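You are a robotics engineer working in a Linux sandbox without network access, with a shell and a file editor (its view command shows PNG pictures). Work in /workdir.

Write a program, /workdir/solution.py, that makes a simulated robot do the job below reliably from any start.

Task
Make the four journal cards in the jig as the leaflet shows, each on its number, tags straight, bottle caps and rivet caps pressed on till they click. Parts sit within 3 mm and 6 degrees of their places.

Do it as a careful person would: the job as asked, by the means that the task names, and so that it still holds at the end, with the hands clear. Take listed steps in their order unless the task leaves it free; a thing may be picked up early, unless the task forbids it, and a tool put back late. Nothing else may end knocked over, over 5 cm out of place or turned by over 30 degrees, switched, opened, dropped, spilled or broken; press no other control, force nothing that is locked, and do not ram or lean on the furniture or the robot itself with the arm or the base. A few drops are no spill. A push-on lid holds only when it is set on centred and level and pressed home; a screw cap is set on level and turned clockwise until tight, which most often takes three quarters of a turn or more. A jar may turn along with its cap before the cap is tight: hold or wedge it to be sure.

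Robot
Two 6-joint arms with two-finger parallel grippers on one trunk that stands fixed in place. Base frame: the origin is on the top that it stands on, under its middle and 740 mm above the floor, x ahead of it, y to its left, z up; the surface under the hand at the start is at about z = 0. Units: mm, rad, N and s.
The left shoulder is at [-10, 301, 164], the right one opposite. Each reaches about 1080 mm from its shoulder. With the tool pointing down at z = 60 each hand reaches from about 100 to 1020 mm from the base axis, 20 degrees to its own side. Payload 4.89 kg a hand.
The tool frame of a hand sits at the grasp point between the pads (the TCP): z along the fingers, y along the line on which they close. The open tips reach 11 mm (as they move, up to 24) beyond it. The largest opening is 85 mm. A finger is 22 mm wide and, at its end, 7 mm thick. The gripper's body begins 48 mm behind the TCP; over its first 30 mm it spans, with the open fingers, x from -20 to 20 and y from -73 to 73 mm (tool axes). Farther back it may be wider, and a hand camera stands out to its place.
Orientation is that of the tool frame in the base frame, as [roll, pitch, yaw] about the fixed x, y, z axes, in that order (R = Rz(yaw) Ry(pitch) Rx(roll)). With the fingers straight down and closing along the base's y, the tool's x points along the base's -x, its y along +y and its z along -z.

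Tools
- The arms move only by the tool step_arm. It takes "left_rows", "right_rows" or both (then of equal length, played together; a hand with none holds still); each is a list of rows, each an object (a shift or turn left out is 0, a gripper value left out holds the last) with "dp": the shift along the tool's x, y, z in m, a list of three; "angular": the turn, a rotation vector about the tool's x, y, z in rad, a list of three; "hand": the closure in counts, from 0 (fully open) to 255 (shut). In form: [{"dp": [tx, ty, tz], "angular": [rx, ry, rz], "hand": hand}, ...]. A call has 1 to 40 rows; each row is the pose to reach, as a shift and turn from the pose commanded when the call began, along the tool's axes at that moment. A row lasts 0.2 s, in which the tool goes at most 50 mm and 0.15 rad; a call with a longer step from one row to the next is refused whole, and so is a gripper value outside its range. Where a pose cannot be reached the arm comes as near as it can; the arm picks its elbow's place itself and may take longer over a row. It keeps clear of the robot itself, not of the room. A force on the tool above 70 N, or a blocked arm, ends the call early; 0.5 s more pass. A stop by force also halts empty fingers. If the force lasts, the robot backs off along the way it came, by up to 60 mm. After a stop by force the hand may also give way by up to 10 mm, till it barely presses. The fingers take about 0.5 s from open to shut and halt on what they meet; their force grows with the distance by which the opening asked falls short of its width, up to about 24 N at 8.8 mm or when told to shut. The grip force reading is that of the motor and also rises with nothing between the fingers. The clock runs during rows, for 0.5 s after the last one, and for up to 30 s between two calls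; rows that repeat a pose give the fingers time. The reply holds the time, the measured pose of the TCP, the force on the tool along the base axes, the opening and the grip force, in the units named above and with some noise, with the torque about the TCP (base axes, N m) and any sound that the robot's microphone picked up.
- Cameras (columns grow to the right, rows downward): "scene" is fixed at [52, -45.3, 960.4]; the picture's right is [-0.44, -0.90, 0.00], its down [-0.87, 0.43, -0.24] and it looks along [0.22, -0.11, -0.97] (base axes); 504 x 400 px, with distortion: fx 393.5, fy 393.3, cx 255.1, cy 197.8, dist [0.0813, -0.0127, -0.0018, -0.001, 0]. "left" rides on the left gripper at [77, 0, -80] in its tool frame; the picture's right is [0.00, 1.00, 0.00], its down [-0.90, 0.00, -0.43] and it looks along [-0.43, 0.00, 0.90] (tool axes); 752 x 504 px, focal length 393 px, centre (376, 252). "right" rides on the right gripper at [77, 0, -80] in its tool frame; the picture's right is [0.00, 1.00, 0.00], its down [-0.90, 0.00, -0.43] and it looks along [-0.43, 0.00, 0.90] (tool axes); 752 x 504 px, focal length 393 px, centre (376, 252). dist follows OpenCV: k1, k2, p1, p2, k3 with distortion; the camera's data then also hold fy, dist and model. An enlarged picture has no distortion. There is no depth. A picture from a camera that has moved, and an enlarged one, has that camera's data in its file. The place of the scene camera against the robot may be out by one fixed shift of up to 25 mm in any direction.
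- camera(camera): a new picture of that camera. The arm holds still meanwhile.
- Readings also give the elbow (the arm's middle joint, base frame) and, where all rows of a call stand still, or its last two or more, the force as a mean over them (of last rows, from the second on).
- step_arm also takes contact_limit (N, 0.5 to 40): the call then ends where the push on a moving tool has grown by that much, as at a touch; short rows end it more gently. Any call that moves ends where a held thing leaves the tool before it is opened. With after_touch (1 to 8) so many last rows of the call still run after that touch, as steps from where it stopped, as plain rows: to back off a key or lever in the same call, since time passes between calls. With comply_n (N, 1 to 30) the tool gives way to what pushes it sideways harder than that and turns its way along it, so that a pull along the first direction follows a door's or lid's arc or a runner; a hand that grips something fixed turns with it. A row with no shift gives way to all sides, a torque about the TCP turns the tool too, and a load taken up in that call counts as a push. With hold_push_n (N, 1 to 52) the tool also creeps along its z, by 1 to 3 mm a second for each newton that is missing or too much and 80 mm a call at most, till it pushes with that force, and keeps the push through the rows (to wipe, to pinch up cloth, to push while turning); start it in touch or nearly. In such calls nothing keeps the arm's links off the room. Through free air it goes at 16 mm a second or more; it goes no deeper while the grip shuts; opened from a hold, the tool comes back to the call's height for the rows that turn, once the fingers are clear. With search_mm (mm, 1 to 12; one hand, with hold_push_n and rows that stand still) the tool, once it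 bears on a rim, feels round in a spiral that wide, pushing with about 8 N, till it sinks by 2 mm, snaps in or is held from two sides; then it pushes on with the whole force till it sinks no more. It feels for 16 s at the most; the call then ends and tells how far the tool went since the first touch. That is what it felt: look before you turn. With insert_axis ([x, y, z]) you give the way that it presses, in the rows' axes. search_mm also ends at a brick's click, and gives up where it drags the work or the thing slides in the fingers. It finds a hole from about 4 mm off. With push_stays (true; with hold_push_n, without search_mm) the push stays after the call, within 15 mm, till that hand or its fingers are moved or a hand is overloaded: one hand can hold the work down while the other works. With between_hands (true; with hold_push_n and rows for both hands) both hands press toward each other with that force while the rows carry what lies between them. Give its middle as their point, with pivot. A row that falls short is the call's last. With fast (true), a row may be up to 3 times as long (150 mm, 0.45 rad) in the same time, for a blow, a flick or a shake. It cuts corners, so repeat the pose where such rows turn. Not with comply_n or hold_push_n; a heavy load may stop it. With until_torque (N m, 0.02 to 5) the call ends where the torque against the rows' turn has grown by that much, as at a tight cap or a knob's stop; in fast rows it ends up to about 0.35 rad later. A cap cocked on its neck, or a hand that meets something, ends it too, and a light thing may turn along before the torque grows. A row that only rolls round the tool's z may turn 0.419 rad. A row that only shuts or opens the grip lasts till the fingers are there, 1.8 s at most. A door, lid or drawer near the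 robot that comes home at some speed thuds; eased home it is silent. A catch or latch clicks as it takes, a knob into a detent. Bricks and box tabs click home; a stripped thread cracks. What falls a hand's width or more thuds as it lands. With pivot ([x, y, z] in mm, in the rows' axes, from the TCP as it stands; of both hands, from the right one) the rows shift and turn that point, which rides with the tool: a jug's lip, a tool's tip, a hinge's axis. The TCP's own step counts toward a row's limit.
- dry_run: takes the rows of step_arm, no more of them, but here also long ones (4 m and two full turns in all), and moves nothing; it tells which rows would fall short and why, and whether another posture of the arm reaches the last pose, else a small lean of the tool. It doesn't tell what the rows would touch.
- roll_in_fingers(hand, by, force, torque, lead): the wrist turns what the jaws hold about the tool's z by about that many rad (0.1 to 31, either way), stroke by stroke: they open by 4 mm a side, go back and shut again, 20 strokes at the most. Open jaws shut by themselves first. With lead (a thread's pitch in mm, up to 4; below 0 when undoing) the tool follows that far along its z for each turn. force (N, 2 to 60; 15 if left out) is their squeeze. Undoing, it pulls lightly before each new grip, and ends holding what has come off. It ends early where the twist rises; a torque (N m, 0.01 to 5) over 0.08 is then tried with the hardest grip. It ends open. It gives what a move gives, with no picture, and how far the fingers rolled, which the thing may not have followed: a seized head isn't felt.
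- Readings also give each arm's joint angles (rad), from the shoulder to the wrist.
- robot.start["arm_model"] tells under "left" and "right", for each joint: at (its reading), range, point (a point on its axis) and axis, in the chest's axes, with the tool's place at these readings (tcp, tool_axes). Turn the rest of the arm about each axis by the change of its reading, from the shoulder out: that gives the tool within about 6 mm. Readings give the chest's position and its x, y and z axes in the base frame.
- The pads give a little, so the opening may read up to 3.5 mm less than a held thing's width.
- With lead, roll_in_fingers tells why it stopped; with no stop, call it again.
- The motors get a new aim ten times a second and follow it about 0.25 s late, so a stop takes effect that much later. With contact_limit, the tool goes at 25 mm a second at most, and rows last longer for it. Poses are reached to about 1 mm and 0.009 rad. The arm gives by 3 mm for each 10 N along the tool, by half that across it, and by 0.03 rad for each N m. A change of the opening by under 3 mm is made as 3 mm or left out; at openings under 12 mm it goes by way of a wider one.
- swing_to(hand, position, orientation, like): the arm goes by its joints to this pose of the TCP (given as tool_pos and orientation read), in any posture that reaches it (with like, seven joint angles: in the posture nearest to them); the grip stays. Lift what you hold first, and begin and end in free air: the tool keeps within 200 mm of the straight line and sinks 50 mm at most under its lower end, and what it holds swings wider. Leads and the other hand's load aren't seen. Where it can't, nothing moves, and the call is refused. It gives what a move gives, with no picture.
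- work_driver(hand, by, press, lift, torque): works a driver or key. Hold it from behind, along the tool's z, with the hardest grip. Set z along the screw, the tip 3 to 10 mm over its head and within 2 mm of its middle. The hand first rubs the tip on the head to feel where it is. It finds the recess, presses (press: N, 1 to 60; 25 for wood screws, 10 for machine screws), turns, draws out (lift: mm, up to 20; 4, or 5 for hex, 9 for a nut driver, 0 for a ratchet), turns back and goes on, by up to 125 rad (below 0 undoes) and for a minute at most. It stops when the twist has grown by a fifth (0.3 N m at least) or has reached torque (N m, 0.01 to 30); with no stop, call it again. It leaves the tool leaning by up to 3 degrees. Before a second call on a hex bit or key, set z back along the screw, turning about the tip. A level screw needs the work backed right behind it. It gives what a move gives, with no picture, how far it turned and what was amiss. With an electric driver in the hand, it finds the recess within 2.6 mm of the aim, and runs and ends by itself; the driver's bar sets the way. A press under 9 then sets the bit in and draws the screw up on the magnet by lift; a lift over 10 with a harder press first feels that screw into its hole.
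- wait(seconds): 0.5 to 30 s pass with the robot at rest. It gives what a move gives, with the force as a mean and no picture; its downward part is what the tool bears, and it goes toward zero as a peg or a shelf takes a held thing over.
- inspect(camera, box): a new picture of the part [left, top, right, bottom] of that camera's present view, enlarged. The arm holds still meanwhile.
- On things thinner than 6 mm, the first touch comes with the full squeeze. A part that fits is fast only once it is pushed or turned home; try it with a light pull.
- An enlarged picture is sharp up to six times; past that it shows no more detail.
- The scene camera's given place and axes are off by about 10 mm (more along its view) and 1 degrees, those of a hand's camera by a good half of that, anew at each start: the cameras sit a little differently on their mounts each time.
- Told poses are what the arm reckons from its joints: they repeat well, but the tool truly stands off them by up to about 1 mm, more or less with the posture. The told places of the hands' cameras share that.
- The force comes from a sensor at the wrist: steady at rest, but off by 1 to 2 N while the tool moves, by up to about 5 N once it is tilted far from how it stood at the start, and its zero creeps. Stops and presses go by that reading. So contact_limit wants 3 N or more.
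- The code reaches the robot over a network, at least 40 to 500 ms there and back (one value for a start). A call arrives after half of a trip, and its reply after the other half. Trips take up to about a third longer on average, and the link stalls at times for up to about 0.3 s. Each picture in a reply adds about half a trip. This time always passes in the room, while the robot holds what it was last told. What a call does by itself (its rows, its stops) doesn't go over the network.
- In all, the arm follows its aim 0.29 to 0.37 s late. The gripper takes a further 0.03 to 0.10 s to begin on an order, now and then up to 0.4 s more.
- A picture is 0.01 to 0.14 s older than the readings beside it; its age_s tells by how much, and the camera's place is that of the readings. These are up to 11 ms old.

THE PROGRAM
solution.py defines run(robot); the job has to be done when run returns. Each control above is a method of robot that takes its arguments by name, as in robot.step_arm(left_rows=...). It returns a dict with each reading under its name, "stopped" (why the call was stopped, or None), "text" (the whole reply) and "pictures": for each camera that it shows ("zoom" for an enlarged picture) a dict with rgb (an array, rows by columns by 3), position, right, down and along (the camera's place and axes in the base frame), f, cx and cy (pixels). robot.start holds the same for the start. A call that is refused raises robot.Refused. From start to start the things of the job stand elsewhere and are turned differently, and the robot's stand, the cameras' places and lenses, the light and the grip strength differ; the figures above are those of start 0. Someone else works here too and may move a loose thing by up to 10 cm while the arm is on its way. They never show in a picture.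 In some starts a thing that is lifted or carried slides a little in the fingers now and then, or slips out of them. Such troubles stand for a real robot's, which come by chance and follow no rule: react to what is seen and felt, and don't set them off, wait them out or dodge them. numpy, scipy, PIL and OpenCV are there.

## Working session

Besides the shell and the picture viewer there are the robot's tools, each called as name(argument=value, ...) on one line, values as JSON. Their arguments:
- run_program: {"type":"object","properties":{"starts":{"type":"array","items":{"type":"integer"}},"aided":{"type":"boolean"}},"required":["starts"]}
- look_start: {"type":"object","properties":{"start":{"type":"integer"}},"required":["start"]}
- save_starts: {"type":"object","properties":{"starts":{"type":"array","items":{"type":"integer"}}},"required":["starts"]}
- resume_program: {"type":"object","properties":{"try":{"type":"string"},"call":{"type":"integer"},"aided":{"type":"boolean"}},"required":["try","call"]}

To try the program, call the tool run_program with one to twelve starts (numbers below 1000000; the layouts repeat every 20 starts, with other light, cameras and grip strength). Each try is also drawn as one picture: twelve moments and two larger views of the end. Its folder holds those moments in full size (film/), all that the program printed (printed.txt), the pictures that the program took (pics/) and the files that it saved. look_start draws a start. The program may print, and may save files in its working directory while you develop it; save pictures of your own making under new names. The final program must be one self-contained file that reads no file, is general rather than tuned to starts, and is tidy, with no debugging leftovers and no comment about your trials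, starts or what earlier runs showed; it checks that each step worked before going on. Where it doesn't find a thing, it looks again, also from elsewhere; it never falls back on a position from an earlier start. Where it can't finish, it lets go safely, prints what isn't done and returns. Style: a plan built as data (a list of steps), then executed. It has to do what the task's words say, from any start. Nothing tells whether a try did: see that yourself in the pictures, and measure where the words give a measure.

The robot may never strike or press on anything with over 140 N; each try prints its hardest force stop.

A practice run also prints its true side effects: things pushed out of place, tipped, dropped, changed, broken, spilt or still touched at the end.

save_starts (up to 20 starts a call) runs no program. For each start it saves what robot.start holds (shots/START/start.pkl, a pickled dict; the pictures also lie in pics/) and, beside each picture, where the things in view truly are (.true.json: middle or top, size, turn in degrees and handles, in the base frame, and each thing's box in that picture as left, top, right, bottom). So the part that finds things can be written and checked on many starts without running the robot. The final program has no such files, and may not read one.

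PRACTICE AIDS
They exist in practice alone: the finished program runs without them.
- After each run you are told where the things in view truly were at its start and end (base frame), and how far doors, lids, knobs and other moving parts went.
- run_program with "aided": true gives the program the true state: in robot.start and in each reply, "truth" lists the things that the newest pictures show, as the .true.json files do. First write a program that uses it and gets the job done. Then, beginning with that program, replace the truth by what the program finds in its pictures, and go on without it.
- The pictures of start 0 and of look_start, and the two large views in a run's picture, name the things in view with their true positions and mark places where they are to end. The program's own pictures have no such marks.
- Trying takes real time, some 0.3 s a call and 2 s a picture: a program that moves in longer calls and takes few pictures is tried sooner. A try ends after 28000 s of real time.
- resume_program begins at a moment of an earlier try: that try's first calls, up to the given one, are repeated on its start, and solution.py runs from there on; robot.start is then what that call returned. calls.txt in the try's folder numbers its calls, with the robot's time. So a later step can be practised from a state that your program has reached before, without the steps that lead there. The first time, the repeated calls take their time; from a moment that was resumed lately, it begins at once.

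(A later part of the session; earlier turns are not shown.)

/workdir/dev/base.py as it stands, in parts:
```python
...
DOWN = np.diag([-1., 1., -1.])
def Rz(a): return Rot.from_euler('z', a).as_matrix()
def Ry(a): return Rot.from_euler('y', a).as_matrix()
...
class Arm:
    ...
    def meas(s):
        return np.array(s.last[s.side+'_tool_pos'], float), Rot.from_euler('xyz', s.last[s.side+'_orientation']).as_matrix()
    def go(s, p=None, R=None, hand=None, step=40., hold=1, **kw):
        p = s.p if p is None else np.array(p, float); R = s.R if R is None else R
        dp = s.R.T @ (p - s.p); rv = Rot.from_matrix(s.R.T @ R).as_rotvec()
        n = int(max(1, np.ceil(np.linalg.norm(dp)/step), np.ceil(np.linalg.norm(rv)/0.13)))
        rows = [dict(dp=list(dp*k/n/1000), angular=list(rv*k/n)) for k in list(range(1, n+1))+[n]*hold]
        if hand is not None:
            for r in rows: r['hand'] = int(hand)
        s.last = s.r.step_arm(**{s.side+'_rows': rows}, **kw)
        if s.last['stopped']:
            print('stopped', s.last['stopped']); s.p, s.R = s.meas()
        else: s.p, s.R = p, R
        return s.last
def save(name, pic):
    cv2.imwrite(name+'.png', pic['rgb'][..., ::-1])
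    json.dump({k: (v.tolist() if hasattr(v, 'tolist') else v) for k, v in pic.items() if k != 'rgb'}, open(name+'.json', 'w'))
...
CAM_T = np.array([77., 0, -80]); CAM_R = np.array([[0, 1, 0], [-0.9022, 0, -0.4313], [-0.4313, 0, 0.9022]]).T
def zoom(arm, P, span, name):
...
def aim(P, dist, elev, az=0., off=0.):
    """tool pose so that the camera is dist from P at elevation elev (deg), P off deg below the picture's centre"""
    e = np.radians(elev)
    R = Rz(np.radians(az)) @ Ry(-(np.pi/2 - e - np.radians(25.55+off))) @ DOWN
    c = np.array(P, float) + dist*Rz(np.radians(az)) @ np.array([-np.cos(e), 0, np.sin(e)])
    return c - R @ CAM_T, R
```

run_program(starts=[0], aided=true)

```text
start 0: the program ran to its end; ended at 57 s after 47 calls; force stops 0; side effects: none; picture: runs/004_start0/film.png
truly, at the start (base frame, mm): number eight card middle [284.0, 146.0, 23.0], turned -83.0 degrees; yellow daisy middle [316.0, -337.0, 19.0], turned -90.0 degrees; wish tag middle [353.0, 143.0, 19.0], turned -83.0 degrees; number five card middle [198.0, 136.0, 23.0], turned -83.0 degrees; white daisy middle [452.0, -337.0, 19.0], turned -90.0 degrees; wish tag middle [363.0, 54.0, 19.0], turned -83.0 degrees; number three card middle [297.0, 35.0, 23.0], turned -83.0 degrees; orange daisy middle [248.0, -337.0, 19.0], turned -90.0 degrees; wish tag middle [402.0, 149.0, 19.0], turned -83.0 degrees; number nine card middle [211.0, 25.0, 23.0], turned -83.0 degrees; pink daisy middle [384.0, -337.0, 19.0], turned -90.0 degrees; wish tag middle [413.0, 60.0, 19.0], turned -83.0 degrees; navy bottle cap middle [248.0, -403.0, 19.0], turned -90.0 degrees; brass rivet cap middle [285.0, -440.0, 14.0], turned -152.0 degrees; navy bottle cap middle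 [316.0, -403.0, 19.0], turned -90.0 degrees; brass rivet cap middle [290.0, -507.0, 5.0], turned -166.0 degrees
truly, at the end (base frame, mm): number eight card middle [284.0, 146.0, 23.0], turned -83.0 degrees; yellow daisy middle [316.0, -337.0, 19.0], turned -90.0 degrees; wish tag middle [353.0, 143.0, 19.0], turned -83.0 degrees; number five card middle [198.0, 136.0, 23.0], turned -83.0 degrees; white daisy middle [452.0, -337.0, 19.0], turned -90.0 degrees; wish tag middle [363.0, 54.0, 19.0], turned -83.0 degrees; number three card middle [297.0, 35.0, 23.0], turned -83.0 degrees; orange daisy middle [248.0, -337.0, 19.0], turned -90.0 degrees; wish tag middle [402.0, 149.0, 19.0], turned -83.0 degrees; number nine card middle [211.0, 25.0, 23.0], turned -83.0 degrees; pink daisy middle [384.0, -337.0, 19.0], turned -90.0 degrees; wish tag middle [413.0, 60.0, 19.0], turned -83.0 degrees; navy bottle cap middle [316.0, -403.0, 19.0], turned -90.0 degrees; navy bottle cap middle [384.0, -403.0, 19.0], turned -90.0 degrees; brass rivet cap middle [450.0, -227.0, 5.0], turned -6.0 degrees; navy bottle cap middle [452.0, -403.0, 19.0], turned -90.0 degrees
stopped stopped in row 7 (right hand): the arm was blocked (forearm on something outside); the commanded pose is now the measured one
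stopped stopped in row 2 (right hand): the arm was blocked (forearm on something outside); the commanded pose is now the measured one
daisy_side [ 224. -210.   60.] [ 278.2 -271.1  204.9]
daisy_top [ 392. -337.   89.] [ 392.1 -336.7   89.4]
stopped stopped in row 3 (right hand): the arm was blocked (forearm on something outside); the commanded pose is now the measured one
stopped stopped in row 3 (right hand): the arm was blocked (forearm on something outside); the commanded pose is now the measured one
cap_top [ 392. -403.   89.] [ 392.3 -380.9  117.5]
stopped stopped in row 3 (right hand): the arm was blocked (forearm on something outside); the commanded pose is now the measured one
stopped stopped in row 3 (right hand): the arm was blocked (forearm on something outside); the commanded pose is now the measured one
rivet_top [ 366. -507.   74.] [ 386.2 -381.5  142.8]
jig_top [ 386. -160.  224.] [ 385.8 -159.5  224.4]
jig_side [ 257. -361.   65.] [ 286.  -316.1  164. ]
card_top [366.  35. 103.] [492.5  38.6 143. ]
tag_top [439.  54.  89.] [566.7  37.  119.5]
card_side [ 211. -121.   52.] [298.6 -74.8 129.9]
tag_side [413. -86.  50.] [500.3 -93.9  98.9]
```

View /workdir/runs/004_start0/film.png

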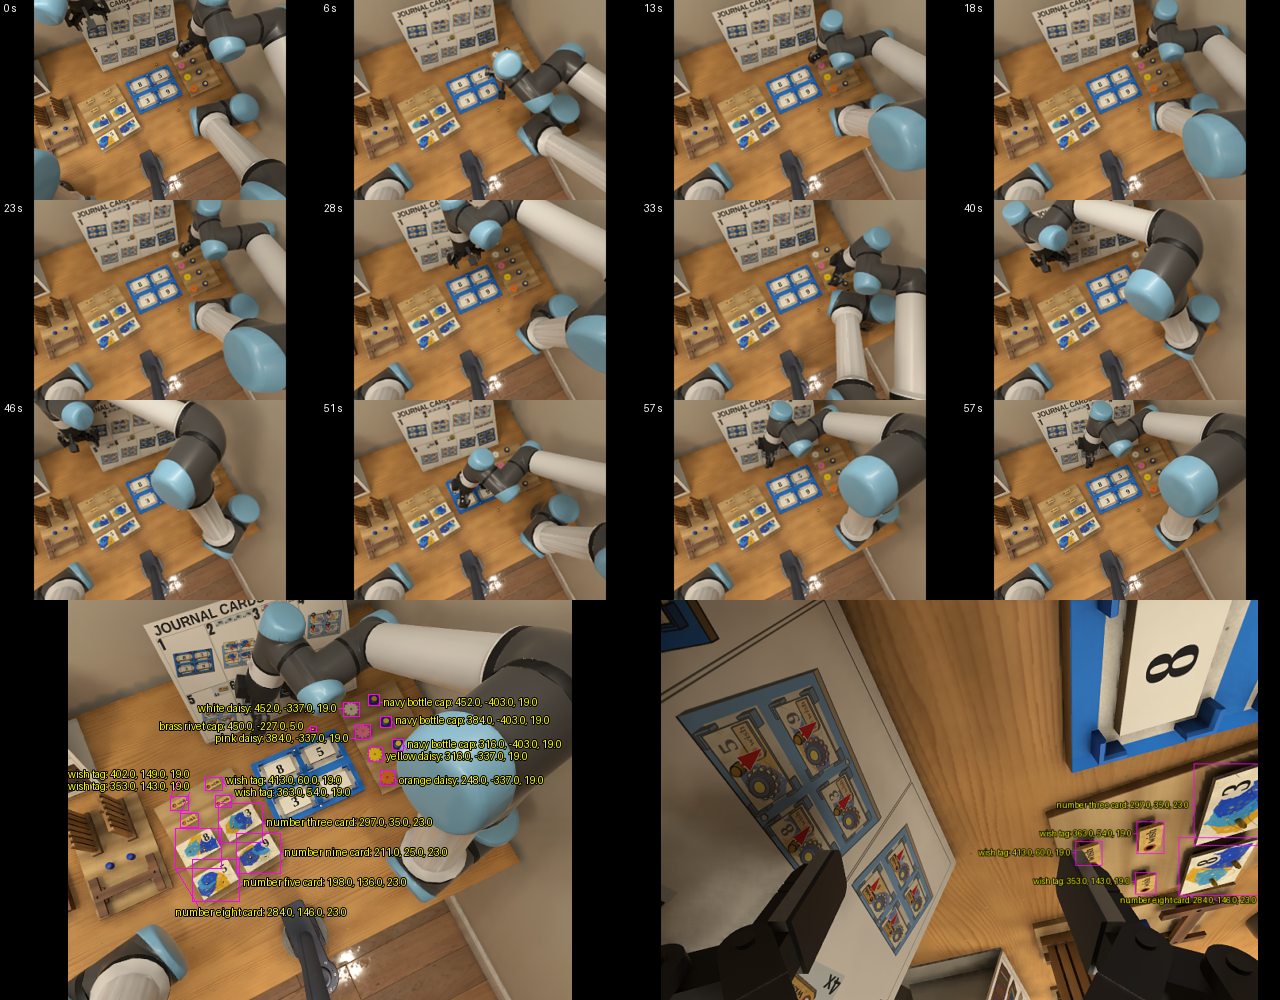

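```bash
cd /workdir; cat runs/004_start0/calls.txt | cut -c1-250; python3 -c "
from PIL import Image
print(Image.open('runs/004_start0/film/02_5s.png').size if 0 else '')"; ls runs/004_start0/film
```

```text
1 3.2 s step_arm
2 4.3 s step_arm
3 6.3 s step_arm
4 7.2 s step_arm
5 7.3 s inspect
6 7.5 s inspect
7 7.6 s inspect
8 7.8 s inspect
9 9.0 s step_arm
10 11.0 s step_arm
11 12.6 s step_arm
12 12.7 s inspect
13 14.1 s step_arm
14 16.2 s step_arm
15 18.2 s step_arm
16 18.3 s inspect
17 19.6 s step_arm
18 21.4 s step_arm
19 23.2 s step_arm
20 23.3 s inspect
21 24.6 s step_arm
22 26.8 s step_arm
23 28.1 s step_arm
24 28.2 s inspect
25 28.4 s inspect
26 29.6 s step_arm
27 32.2 s step_arm
28 33.2 s step_arm
29 33.3 s inspect
30 33.4 s inspect
31 35.1 s step_arm
32 38.2 s step_arm
33 39.8 s step_arm
34 39.9 s inspect
35 41.4 s step_arm
36 42.8 s step_arm
37 44.3 s step_arm
38 44.4 s inspect
39 45.9 s step_arm
40 49.4 s step_arm
41 51.2 s step_arm
42 51.3 s inspect
43 51.5 s inspect
44 53.1 s step_arm
45 55.3 s step_arm
46 57.1 s step_arm
47 57.1 s inspect

00_0s.png
01_6s.png
02_13s.png
03_18s.png
04_23s.png
05_28s.png
06_33s.png
07_40s.png
08_46s.png
09_51s.png
10_57s.png
11_57s.png
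```

```bash
cd /workdir; cat > dev/mont.py <<'EOF'
import sys,cv2,numpy as np
# mont.py out cols scale files...
out,cols,sc=sys.argv[1],int(sys.argv[2]),float(sys.argv[3])
ims=[]
for f in sys.argv[4:]:
    im=cv2.imread(f); 
    if im is None: print('missing',f); continue
    im=cv2.resize(im,(int(752*sc),int(504*sc)),interpolation=cv2.INTER_AREA)
    cv2.putText(im,f.split('/')[-1][:-4],(4,14),0,0.5,(0,255,0),1); ims.append(im)
while len(ims)%cols: ims.append(ims[0]*0)
cv2.imwrite(out,np.vstack([np.hstack(ims[i:i+cols]) for i in range(0,len(ims),cols)]))
EOF
d=runs/004_start0; python3 dev/mont.py tmp/a.png 3 0.85 $d/daisy_side.png $d/cap_side1.png $d/rivet_side1.png $d/daisy_top.png $d/cap_top.png $d/jig_top.png $d/jig_top1.png $d/card_side1.png $d/tag_top.png
```

```text
(no output)
```

View /workdir/tmp/a.png

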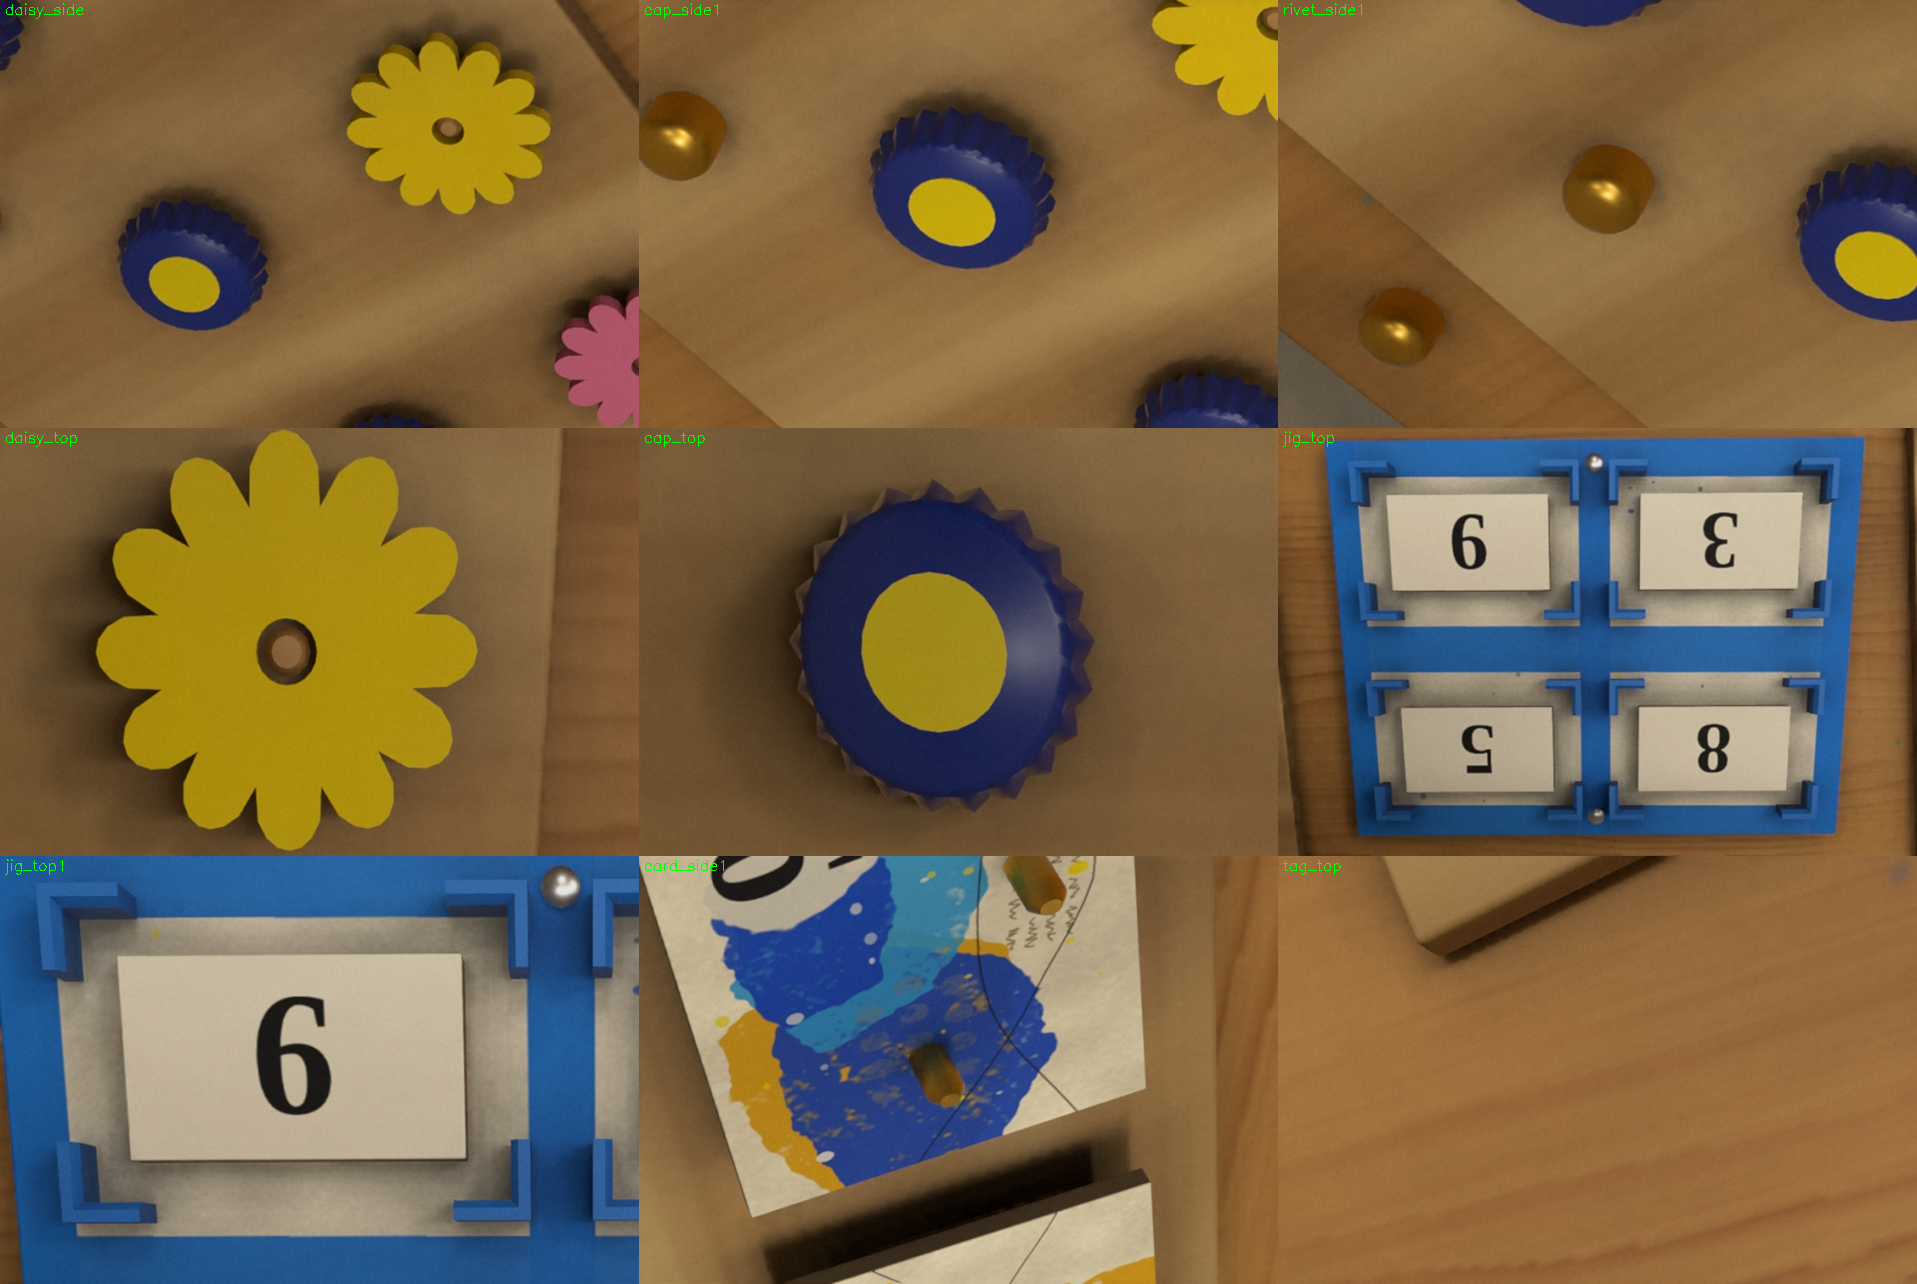

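```bash
cd /workdir; cat > dev/kin.py <<'EOF'
import numpy as np
BASE={'right':np.array([60.,-420,163.9]),'left':np.array([60.,420,163.9])}
Z=np.array([0,0,1.])
def ik(side,p,R,flip=1):
    s=1 if side=='right' else -1
    b=BASE[side]; z=R[:,2]; W=p-242*z
    d=W-b; r=np.hypot(d[0],d[1])
    if r<134: return None
    pan=np.arctan2(d[1],d[0])-s*np.arcsin(134/r)
    u=np.array([np.cos(pan),np.sin(pan),0]); v=np.array([-u[1],u[0],0])
    a=np.cross(z,v); a*=flip/np.linalg.norm(a)
    w2=W-100*a; w1=w2-127*s*v
    x,h=(w1-b)@u,(w1-b)[2]; D=np.hypot(x,h)
    c=(D*D-425**2-392**2)/(2*425*392)
    if abs(c)>1: return None
    q3=np.arccos(c); q1=np.arctan2(x,h)-np.arctan2(392*np.sin(q3),425+392*c)
    e=b+425*(np.sin(q1)*u+np.cos(q1)*Z)
    phi=np.arctan2(-a[2],a@u)
    return dict(q=np.array([s*pan,q1,q3,q1+q3-phi]),u=u,v=s*v,sh=b+138*s*v,e_up=e+138*s*v,e=e+7*s*v,w1=w1,w2=w2,W=W)
EOF
python3 -c "
import sys,json; sys.path.insert(0,'dev')
from base import *; from kin import *
for n in ['daisy_side','daisy_top','cap_top','rivet_top','jig_side']:
    j=json.load(open(f'runs/004_start0/{n}.json'))
    C=np.array([j['right'],j['down'],j['along']]).T; R=C@CAM_R.T; p=np.array(j['position'])-R@CAM_T
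    k=ik('right',p,R); print(n,p.round(),k['q'].round(2),'elbow',k['e'].round(),'w1',k['w1'].round(), j['f'],j['cx'],j['cy'])
import pickle
d=pickle.load(open('shots/0/start.pkl','rb'))
for s in ['left','right']:
    print(ik(s,np.array(d[s+'_tool_pos']),Rot.from_euler('xyz',d[s+'_orientation']).as_matrix())['q'],d[s+'_joint angles'])
# ortho view of table from start pictures
def ortho(pic,x0,x1,y0,y1,res,z=0):
    X,Y=np.meshgrid(np.arange(x1,x0,-res),np.arange(y1,y0,-res),indexing='ij')
    P=np.stack([X,Y,0*X+z],-1)-pic['position']
    zz=P@pic['along']; a=P@pic['right']/zz; b=P@pic['down']/zz
    if 'dist' in pic:
        k1,k2,p1,p2,k3=pic['dist']; r2=a*a+b*b; m=1+k1*r2+k2*r2*r2
        a,b=a*m+2*p1*a*b+p2*(r2+2*a*a),b*m+p1*(r2+2*b*b)+2*p2*a*b
    return cv2.remap(pic['rgb'],(pic['cx']+pic['f']*a).astype('f'),(pic['cy']+pic.get('fy',pic['f'])*b).astype('f'),1)
out=[]
for i in [0,1,9,10,12,13]:
    d=pickle.load(open(f'shots/{i}/start.pkl','rb'))
    o=ortho(d['pictures']['right'],-100,900,-1000,0,2.)
    o2=ortho(d['pictures']['scene'],-100,900,-1000,0,2.)
    o=np.where(o.sum(-1,keepdims=True)>0,o,o2//2).astype('uint8').copy()
    for k in range(0,500,50):
        cv2.line(o,(k,0),(k,499),(0,255,0),1); cv2.line(o,(0,k),(499,k),(0,255,0),1)
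        cv2.putText(o,str(-2*k),(k+1,12),0,0.4,(255,255,255)); cv2.putText(o,str(900-2*k),(1,k+24),0,0.4,(255,255,255))
    out.append(o)
cv2.imwrite('tmp/a.png',np.vstack([np.hstack(out[:3]),np.hstack(out[3:])])[...,::-1])
"
```

```text
daisy_side [ 278. -271.  205.] [ 0.31 -0.65  2.42  1.88] elbow [-188. -493.  502.] w1 [ 178. -374.  426.] 1908.1 684.1 404.8
daisy_top [ 392. -337.   89.] [-0.15 -0.2   2.46  2.25] elbow [ -24. -400.  580.] w1 [ 276. -446.  332.] 1699.7 380.3 1047.2
cap_top [ 392. -381.  117.] [-0.3  -0.29  2.43  2.13] elbow [ -54. -378.  571.] w1 [ 262. -474.  360.] 2022.6 658.9 1198.3
rivet_top [ 387. -382.  143.] [-0.3  -0.35  2.39  2.03] elbow [ -78. -369.  563.] w1 [ 256. -474.  386.] 2347.2 1939.7 1504.0
jig_side [ 286. -316.  164.] [-0.59 -0.95  2.55  1.53] elbow [-224. -220.  410.] w1 [ 101. -439.  399.] 1207.1 217.9 113.9
[0.52887672 0.40108853 1.15705591 1.5578446 ] [0.529, 0.401, 0.0, 1.157, 1.559, 1.571, 0.529]
[-0.17708254 -0.58227723  2.16873149  1.58617463] [-0.176, -0.583, 0.0, 2.169, 1.587, 1.569, -0.176]
```

View /workdir/tmp/a.png

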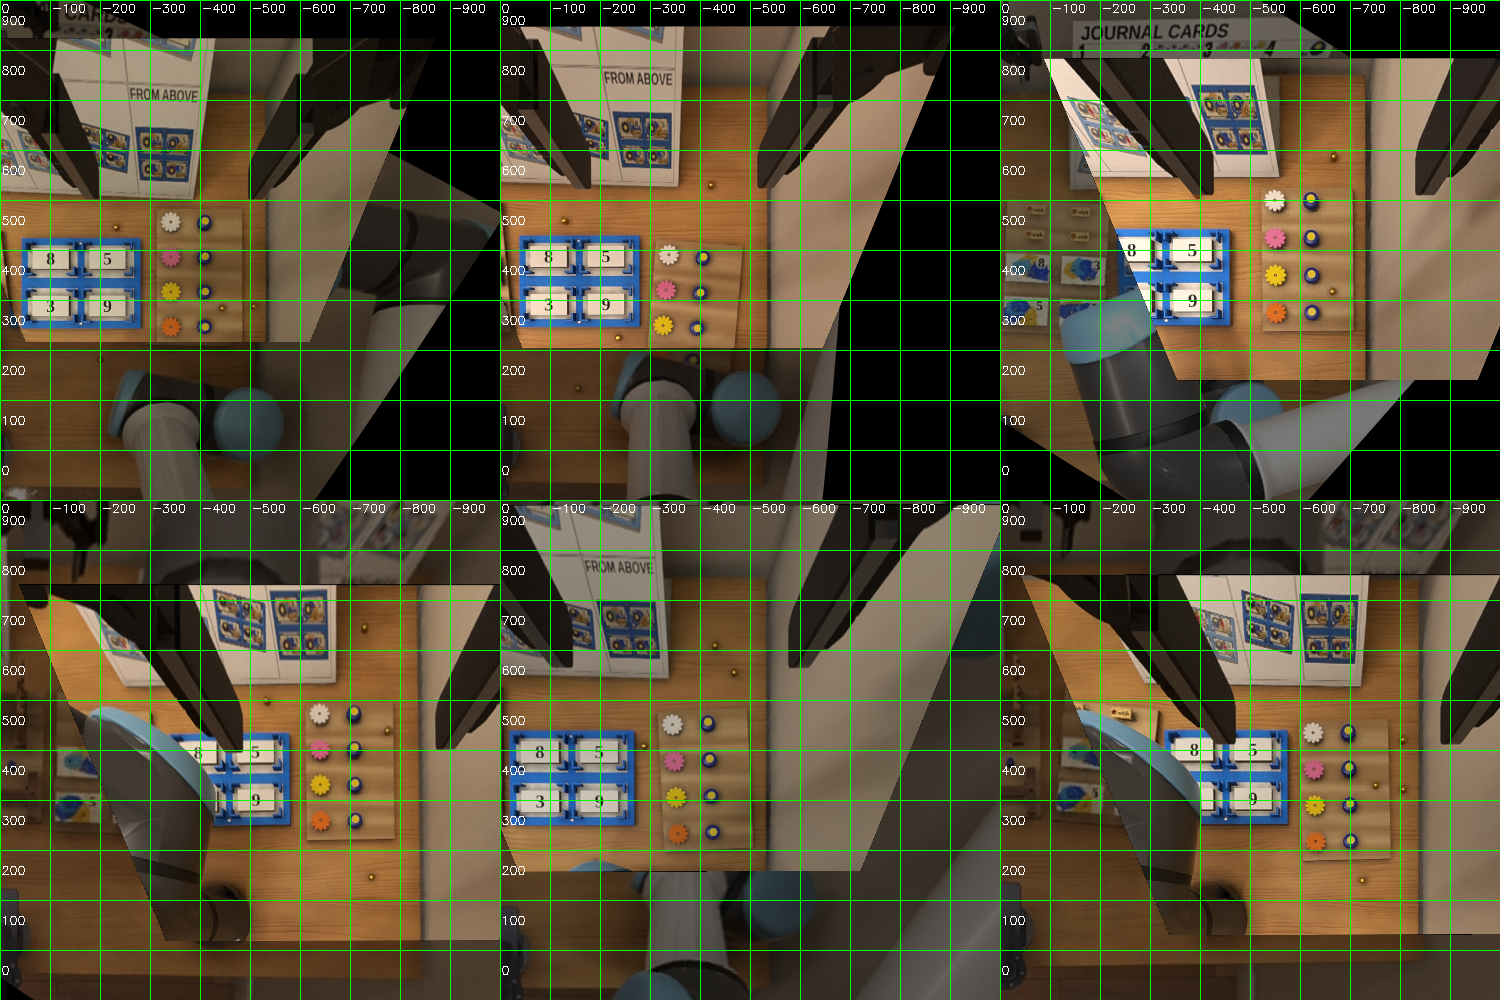

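```bash
cd /workdir; python3 - <<'EOF'
s=open('dev/base.py').read()
s=s.replace("""        else: s.p, s.R = p, R
""","""        elif np.linalg.norm(s.meas()[0]-p) > 5:
            print('short', s.last['text'][-400:]); s.p, s.R = s.meas()
        else: s.p, s.R = p, R
""")
open('dev/base.py','w').write(s)
EOF
cat > dev/e3.py <<'EOF'
def run(robot):
    L, R = Arm(robot, 'left'), Arm(robot, 'right')
    R.go([200, -286, 560])
    L.go([400, -27, 300])
    for k in range(5):
        r = robot.camera(camera='left'); p = r['pictures']['left']
        print(list(r) if k == 0 else '', p['position'], p['right'], p['along'], r.get('left_tool_pos'), r.get('left_orientation'))
    for k in range(4):
        r = robot.wait(seconds=0.5); print(r['left_tool_pos'], r['left_orientation'], r['left_joint angles'])
    def shot(name, P, dist, elev, az=0, off=0, span=60):
        p, Rm = aim(P, dist, elev, az, off)
        L.go([L.p[0], L.p[1], max(L.p[2], 160)]); L.go([p[0], p[1], max(p[2], 160)], Rm); L.go(p, Rm, hold=2)
        print(name, p.round(), L.meas()[0])
        zoom(L, P, span, name)
    shot('daisy_side', [452, -370, 18], 260, 16, -85, 24, 120)
    zoom(L, [452, -337, 18], 50, 'daisy_side1'); zoom(L, [452, -403, 18], 50, 'cap_side1'); zoom(L, [450, -227, 5], 30, 'rivet_side1'); zoom(L, [380, -230, 15], 60, 'jig_side1')
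    shot('card_side', [297, 35, 20], 230, 16, 90-180*0, 24, 100) if 0 else None
    shot('card_side', [297, 35, 20], 230, 18, -10, 24, 100)
    zoom(L, [363, 54, 18], 50, 'tag_side1')
    shot('tag_side', [413, 60, 18], 170, 22, -60, 24, 50)
    shot('card_top', [297, 35, 20], 170, 90, 0, -20, 110)
    shot('card_top8', [284, 146, 20], 170, 90, 0, -20, 110)
    shot('card_top5', [198, 136, 20], 170, 90, 0, -20, 110)
    shot('card_top9', [211, 25, 20], 170, 90, 0, -20, 110)
    shot('tag_top', [363, 54, 20], 150, 90, 0, -25, 60)
    shot('rivet_top', [450, -227, 5], 150, 80, -60, -15, 30)
    L.go([400, 50, 200], Rz(-np.pi/2) @ Ry(-0.9) @ DOWN)
    R.go([450, -250, 150], DOWN)
    L.go([450, 30, 130], hold=2)
    zoom(L, [420, -250, 230], 330, 'hand_a')
    R.go(R=Rz(np.pi/2) @ DOWN, hold=2)
    zoom(L, [450, -250, 230], 330, 'hand_b')
    R.go(hand=255, hold=5)
    zoom(L, [450, -250, 230], 330, 'hand_c')
    save('closed', robot.camera(camera='right')['pictures']['right'])
    print(R.last['text'])
    print(robot.dry_run(right_rows=[dict(dp=[0.2, 0.2, 0.1])])['text'])
    print(robot.dry_run(right_rows=[dict(dp=[0.0, 0.0, 0.01])]))
EOF
cat dev/base.py dev/e3.py > solution.py
```

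```text
(no output)
```

run_program(starts=[0])

```text
start 0: the program ran to its end; ended at 77 s after 63 calls; force stops 0; side effects: none; picture: runs/005_start0/film.png
truly, at the start (base frame, mm): number eight card middle [284.0, 146.0, 23.0], turned -83.0 degrees; yellow daisy middle [316.0, -337.0, 19.0], turned -90.0 degrees; wish tag middle [353.0, 143.0, 19.0], turned -83.0 degrees; number five card middle [198.0, 136.0, 23.0], turned -83.0 degrees; white daisy middle [452.0, -337.0, 19.0], turned -90.0 degrees; wish tag middle [363.0, 54.0, 19.0], turned -83.0 degrees; number three card middle [297.0, 35.0, 23.0], turned -83.0 degrees; orange daisy middle [248.0, -337.0, 19.0], turned -90.0 degrees; wish tag middle [402.0, 149.0, 19.0], turned -83.0 degrees; number nine card middle [211.0, 25.0, 23.0], turned -83.0 degrees; pink daisy middle [384.0, -337.0, 19.0], turned -90.0 degrees; wish tag middle [413.0, 60.0, 19.0], turned -83.0 degrees; navy bottle cap middle [248.0, -403.0, 19.0], turned -90.0 degrees; brass rivet cap middle [285.0, -440.0, 14.0], turned -152.0 degrees; navy bottle cap middle [316.0, -403.0, 19.0], turned -90.0 degrees; brass rivet cap middle [290.0, -507.0, 5.0], turned -166.0 degrees
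truly, at the end (base frame, mm): number eight card middle [284.0, 146.0, 23.0], turned -83.0 degrees; yellow daisy middle [316.0, -337.0, 19.0], turned -90.0 degrees; wish tag middle [353.0, 143.0, 19.0], turned -83.0 degrees; number five card middle [198.0, 136.0, 23.0], turned -83.0 degrees; white daisy middle [452.0, -337.0, 19.0], turned -90.0 degrees; wish tag middle [363.0, 54.0, 19.0], turned -83.0 degrees; number three card middle [297.0, 35.0, 23.0], turned -83.0 degrees; orange daisy middle [248.0, -337.0, 19.0], turned -90.0 degrees; wish tag middle [402.0, 149.0, 19.0], turned -83.0 degrees; number nine card middle [211.0, 25.0, 23.0], turned -83.0 degrees; pink daisy middle [384.0, -337.0, 19.0], turned -90.0 degrees; wish tag middle [413.0, 60.0, 19.0], turned -83.0 degrees; navy bottle cap middle [248.0, -403.0, 19.0], turned -90.0 degrees; brass rivet cap middle [285.0, -440.0, 14.0], turned -152.0 degrees; navy bottle cap middle [316.0, -403.0, 19.0], turned -90.0 degrees; brass rivet cap middle [290.0, -507.0, 5.0], turned -166.0 degrees
['stopped', 'text', 'taken', 'pictures'] [323.9 -27.  378.9] [ 5.e-04  1.e+00 -3.e-03] [ 0.4314 -0.0029 -0.9022] None None
 [324.  -27.  378.9] [ 5.0e-04  1.0e+00 -2.9e-03] [ 0.4311 -0.0029 -0.9023] None None
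 [324.1 -27.  378.9] [ 4.0e-04  1.0e+00 -2.9e-03] [ 0.4309 -0.0028 -0.9024] None None
 [324.1 -27.  378.9] [ 4.0e-04  1.0e+00 -2.9e-03] [ 0.4308 -0.0028 -0.9024] None None
 [324.1 -27.  378.9] [ 4.0e-04  1.0e+00 -2.8e-03] [ 0.4308 -0.0028 -0.9024] None None
[400.0, -26.7, 299.9] [3.141, 0.0, -3.14] [0.679, 0.131, 0.0, 1.552, 1.682, 1.571, 0.681]
[400.0, -26.7, 299.8] [3.141, 0.0, -3.14] [0.679, 0.131, 0.0, 1.552, 1.682, 1.571, 0.681]
[400.0, -26.7, 299.8] [3.141, 0.0, -3.14] [0.679, 0.131, 0.0, 1.552, 1.682, 1.571, 0.681]
[400.0, -26.7, 299.8] [3.141, 0.0, -3.14] [0.679, 0.131, 0.0, 1.552, 1.682, 1.571, 0.681]
daisy_side [ 439. -224.   49.] [ 438.8 -224.3   49. ]
card_side [182.  55.  47.] [181.9  55.2  46.4]
tag_side [383. 111.  30.] [383.5 111.7  30.6]
card_top [366.  35. 103.] [365.6  34.7 102.8]
card_top8 [353. 146. 103.] [352.5 146.3 102.4]
card_top5 [267. 136. 103.] [267.4 136.  102.7]
card_top9 [280.  25. 103.] [280.3  25.4 102.9]
tag_top [439.  54.  89.] [439.5  54.   89.4]
rivet_top [ 475. -270.   72.] [ 474.7 -270.8   72. ]
time_s: 76.5
left_tool_pos: [449.8, 30.1, 129.9]
left_orientation: [-3.14, 0.904, 1.571]
left_force: [1.5, -0.8, 1.6]
left_mean force: [1.26, -0.58, 1.55]
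left_moment: [0.28, 0.14, -0.13]
left_finger_gap: 85.1
left_finger_force: 0.0
left_joint angles: [0.162, 0.218, 0.0, 2.304, 2.721, 0.684, -1.314]
left_elbow: [150.1, 398.1, 578.8]
right_tool_pos: [449.7, -250.3, 149.8]
right_orientation: [3.14, 0.002, -1.574]
right_force: [0.2, 0.2, -0.5]
right_mean force: [0.21, -0.01, -0.48]
right_moment: [-0.02, 0.03, 0.0]
right_finger_gap: 0.0
right_finger_force: 19.2
right_joint angles: [0.089, -0.086, 0.0, 2.178, 2.091, 1.569, -1.478]
right_elbow: [23.0, -415.9, 587.0]
right joints allow a turn about the tool's z of: [4.538, -1.571]
chest position: [-0.0, 0.0, 163.9]
chest axes: [[1.0, 0.0, 0.0], [0.0, 1.0, 0.0], [0.0, 0.0, 1.0]]
right hand would fall short: row 1 (row 1: the arm would meet the robot's body; short by 36.0 mm and 0.0 rad; no clear posture reaches the last pose from here; it does with the tool turned by [-0.262, 0.0, 0.0] rad about the base axes)
{'stopped': None, 'text': 'every row is in reach', 'every row is in reach': '', 'pictures': {}}
```

```bash
cd /workdir; d=runs/005_start0; python3 dev/mont.py tmp/a.png 3 0.85 $d/daisy_side1.png $d/cap_side1.png $d/rivet_side1.png $d/jig_side1.png $d/card_side.png $d/tag_side1.png $d/tag_side.png $d/tag_top.png $d/rivet_top.png;  python3 dev/mont.py tmp/b.png 3 0.85 $d/card_top*.png $d/hand_*.png $d/closed.png
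```

```text
(no output)
```

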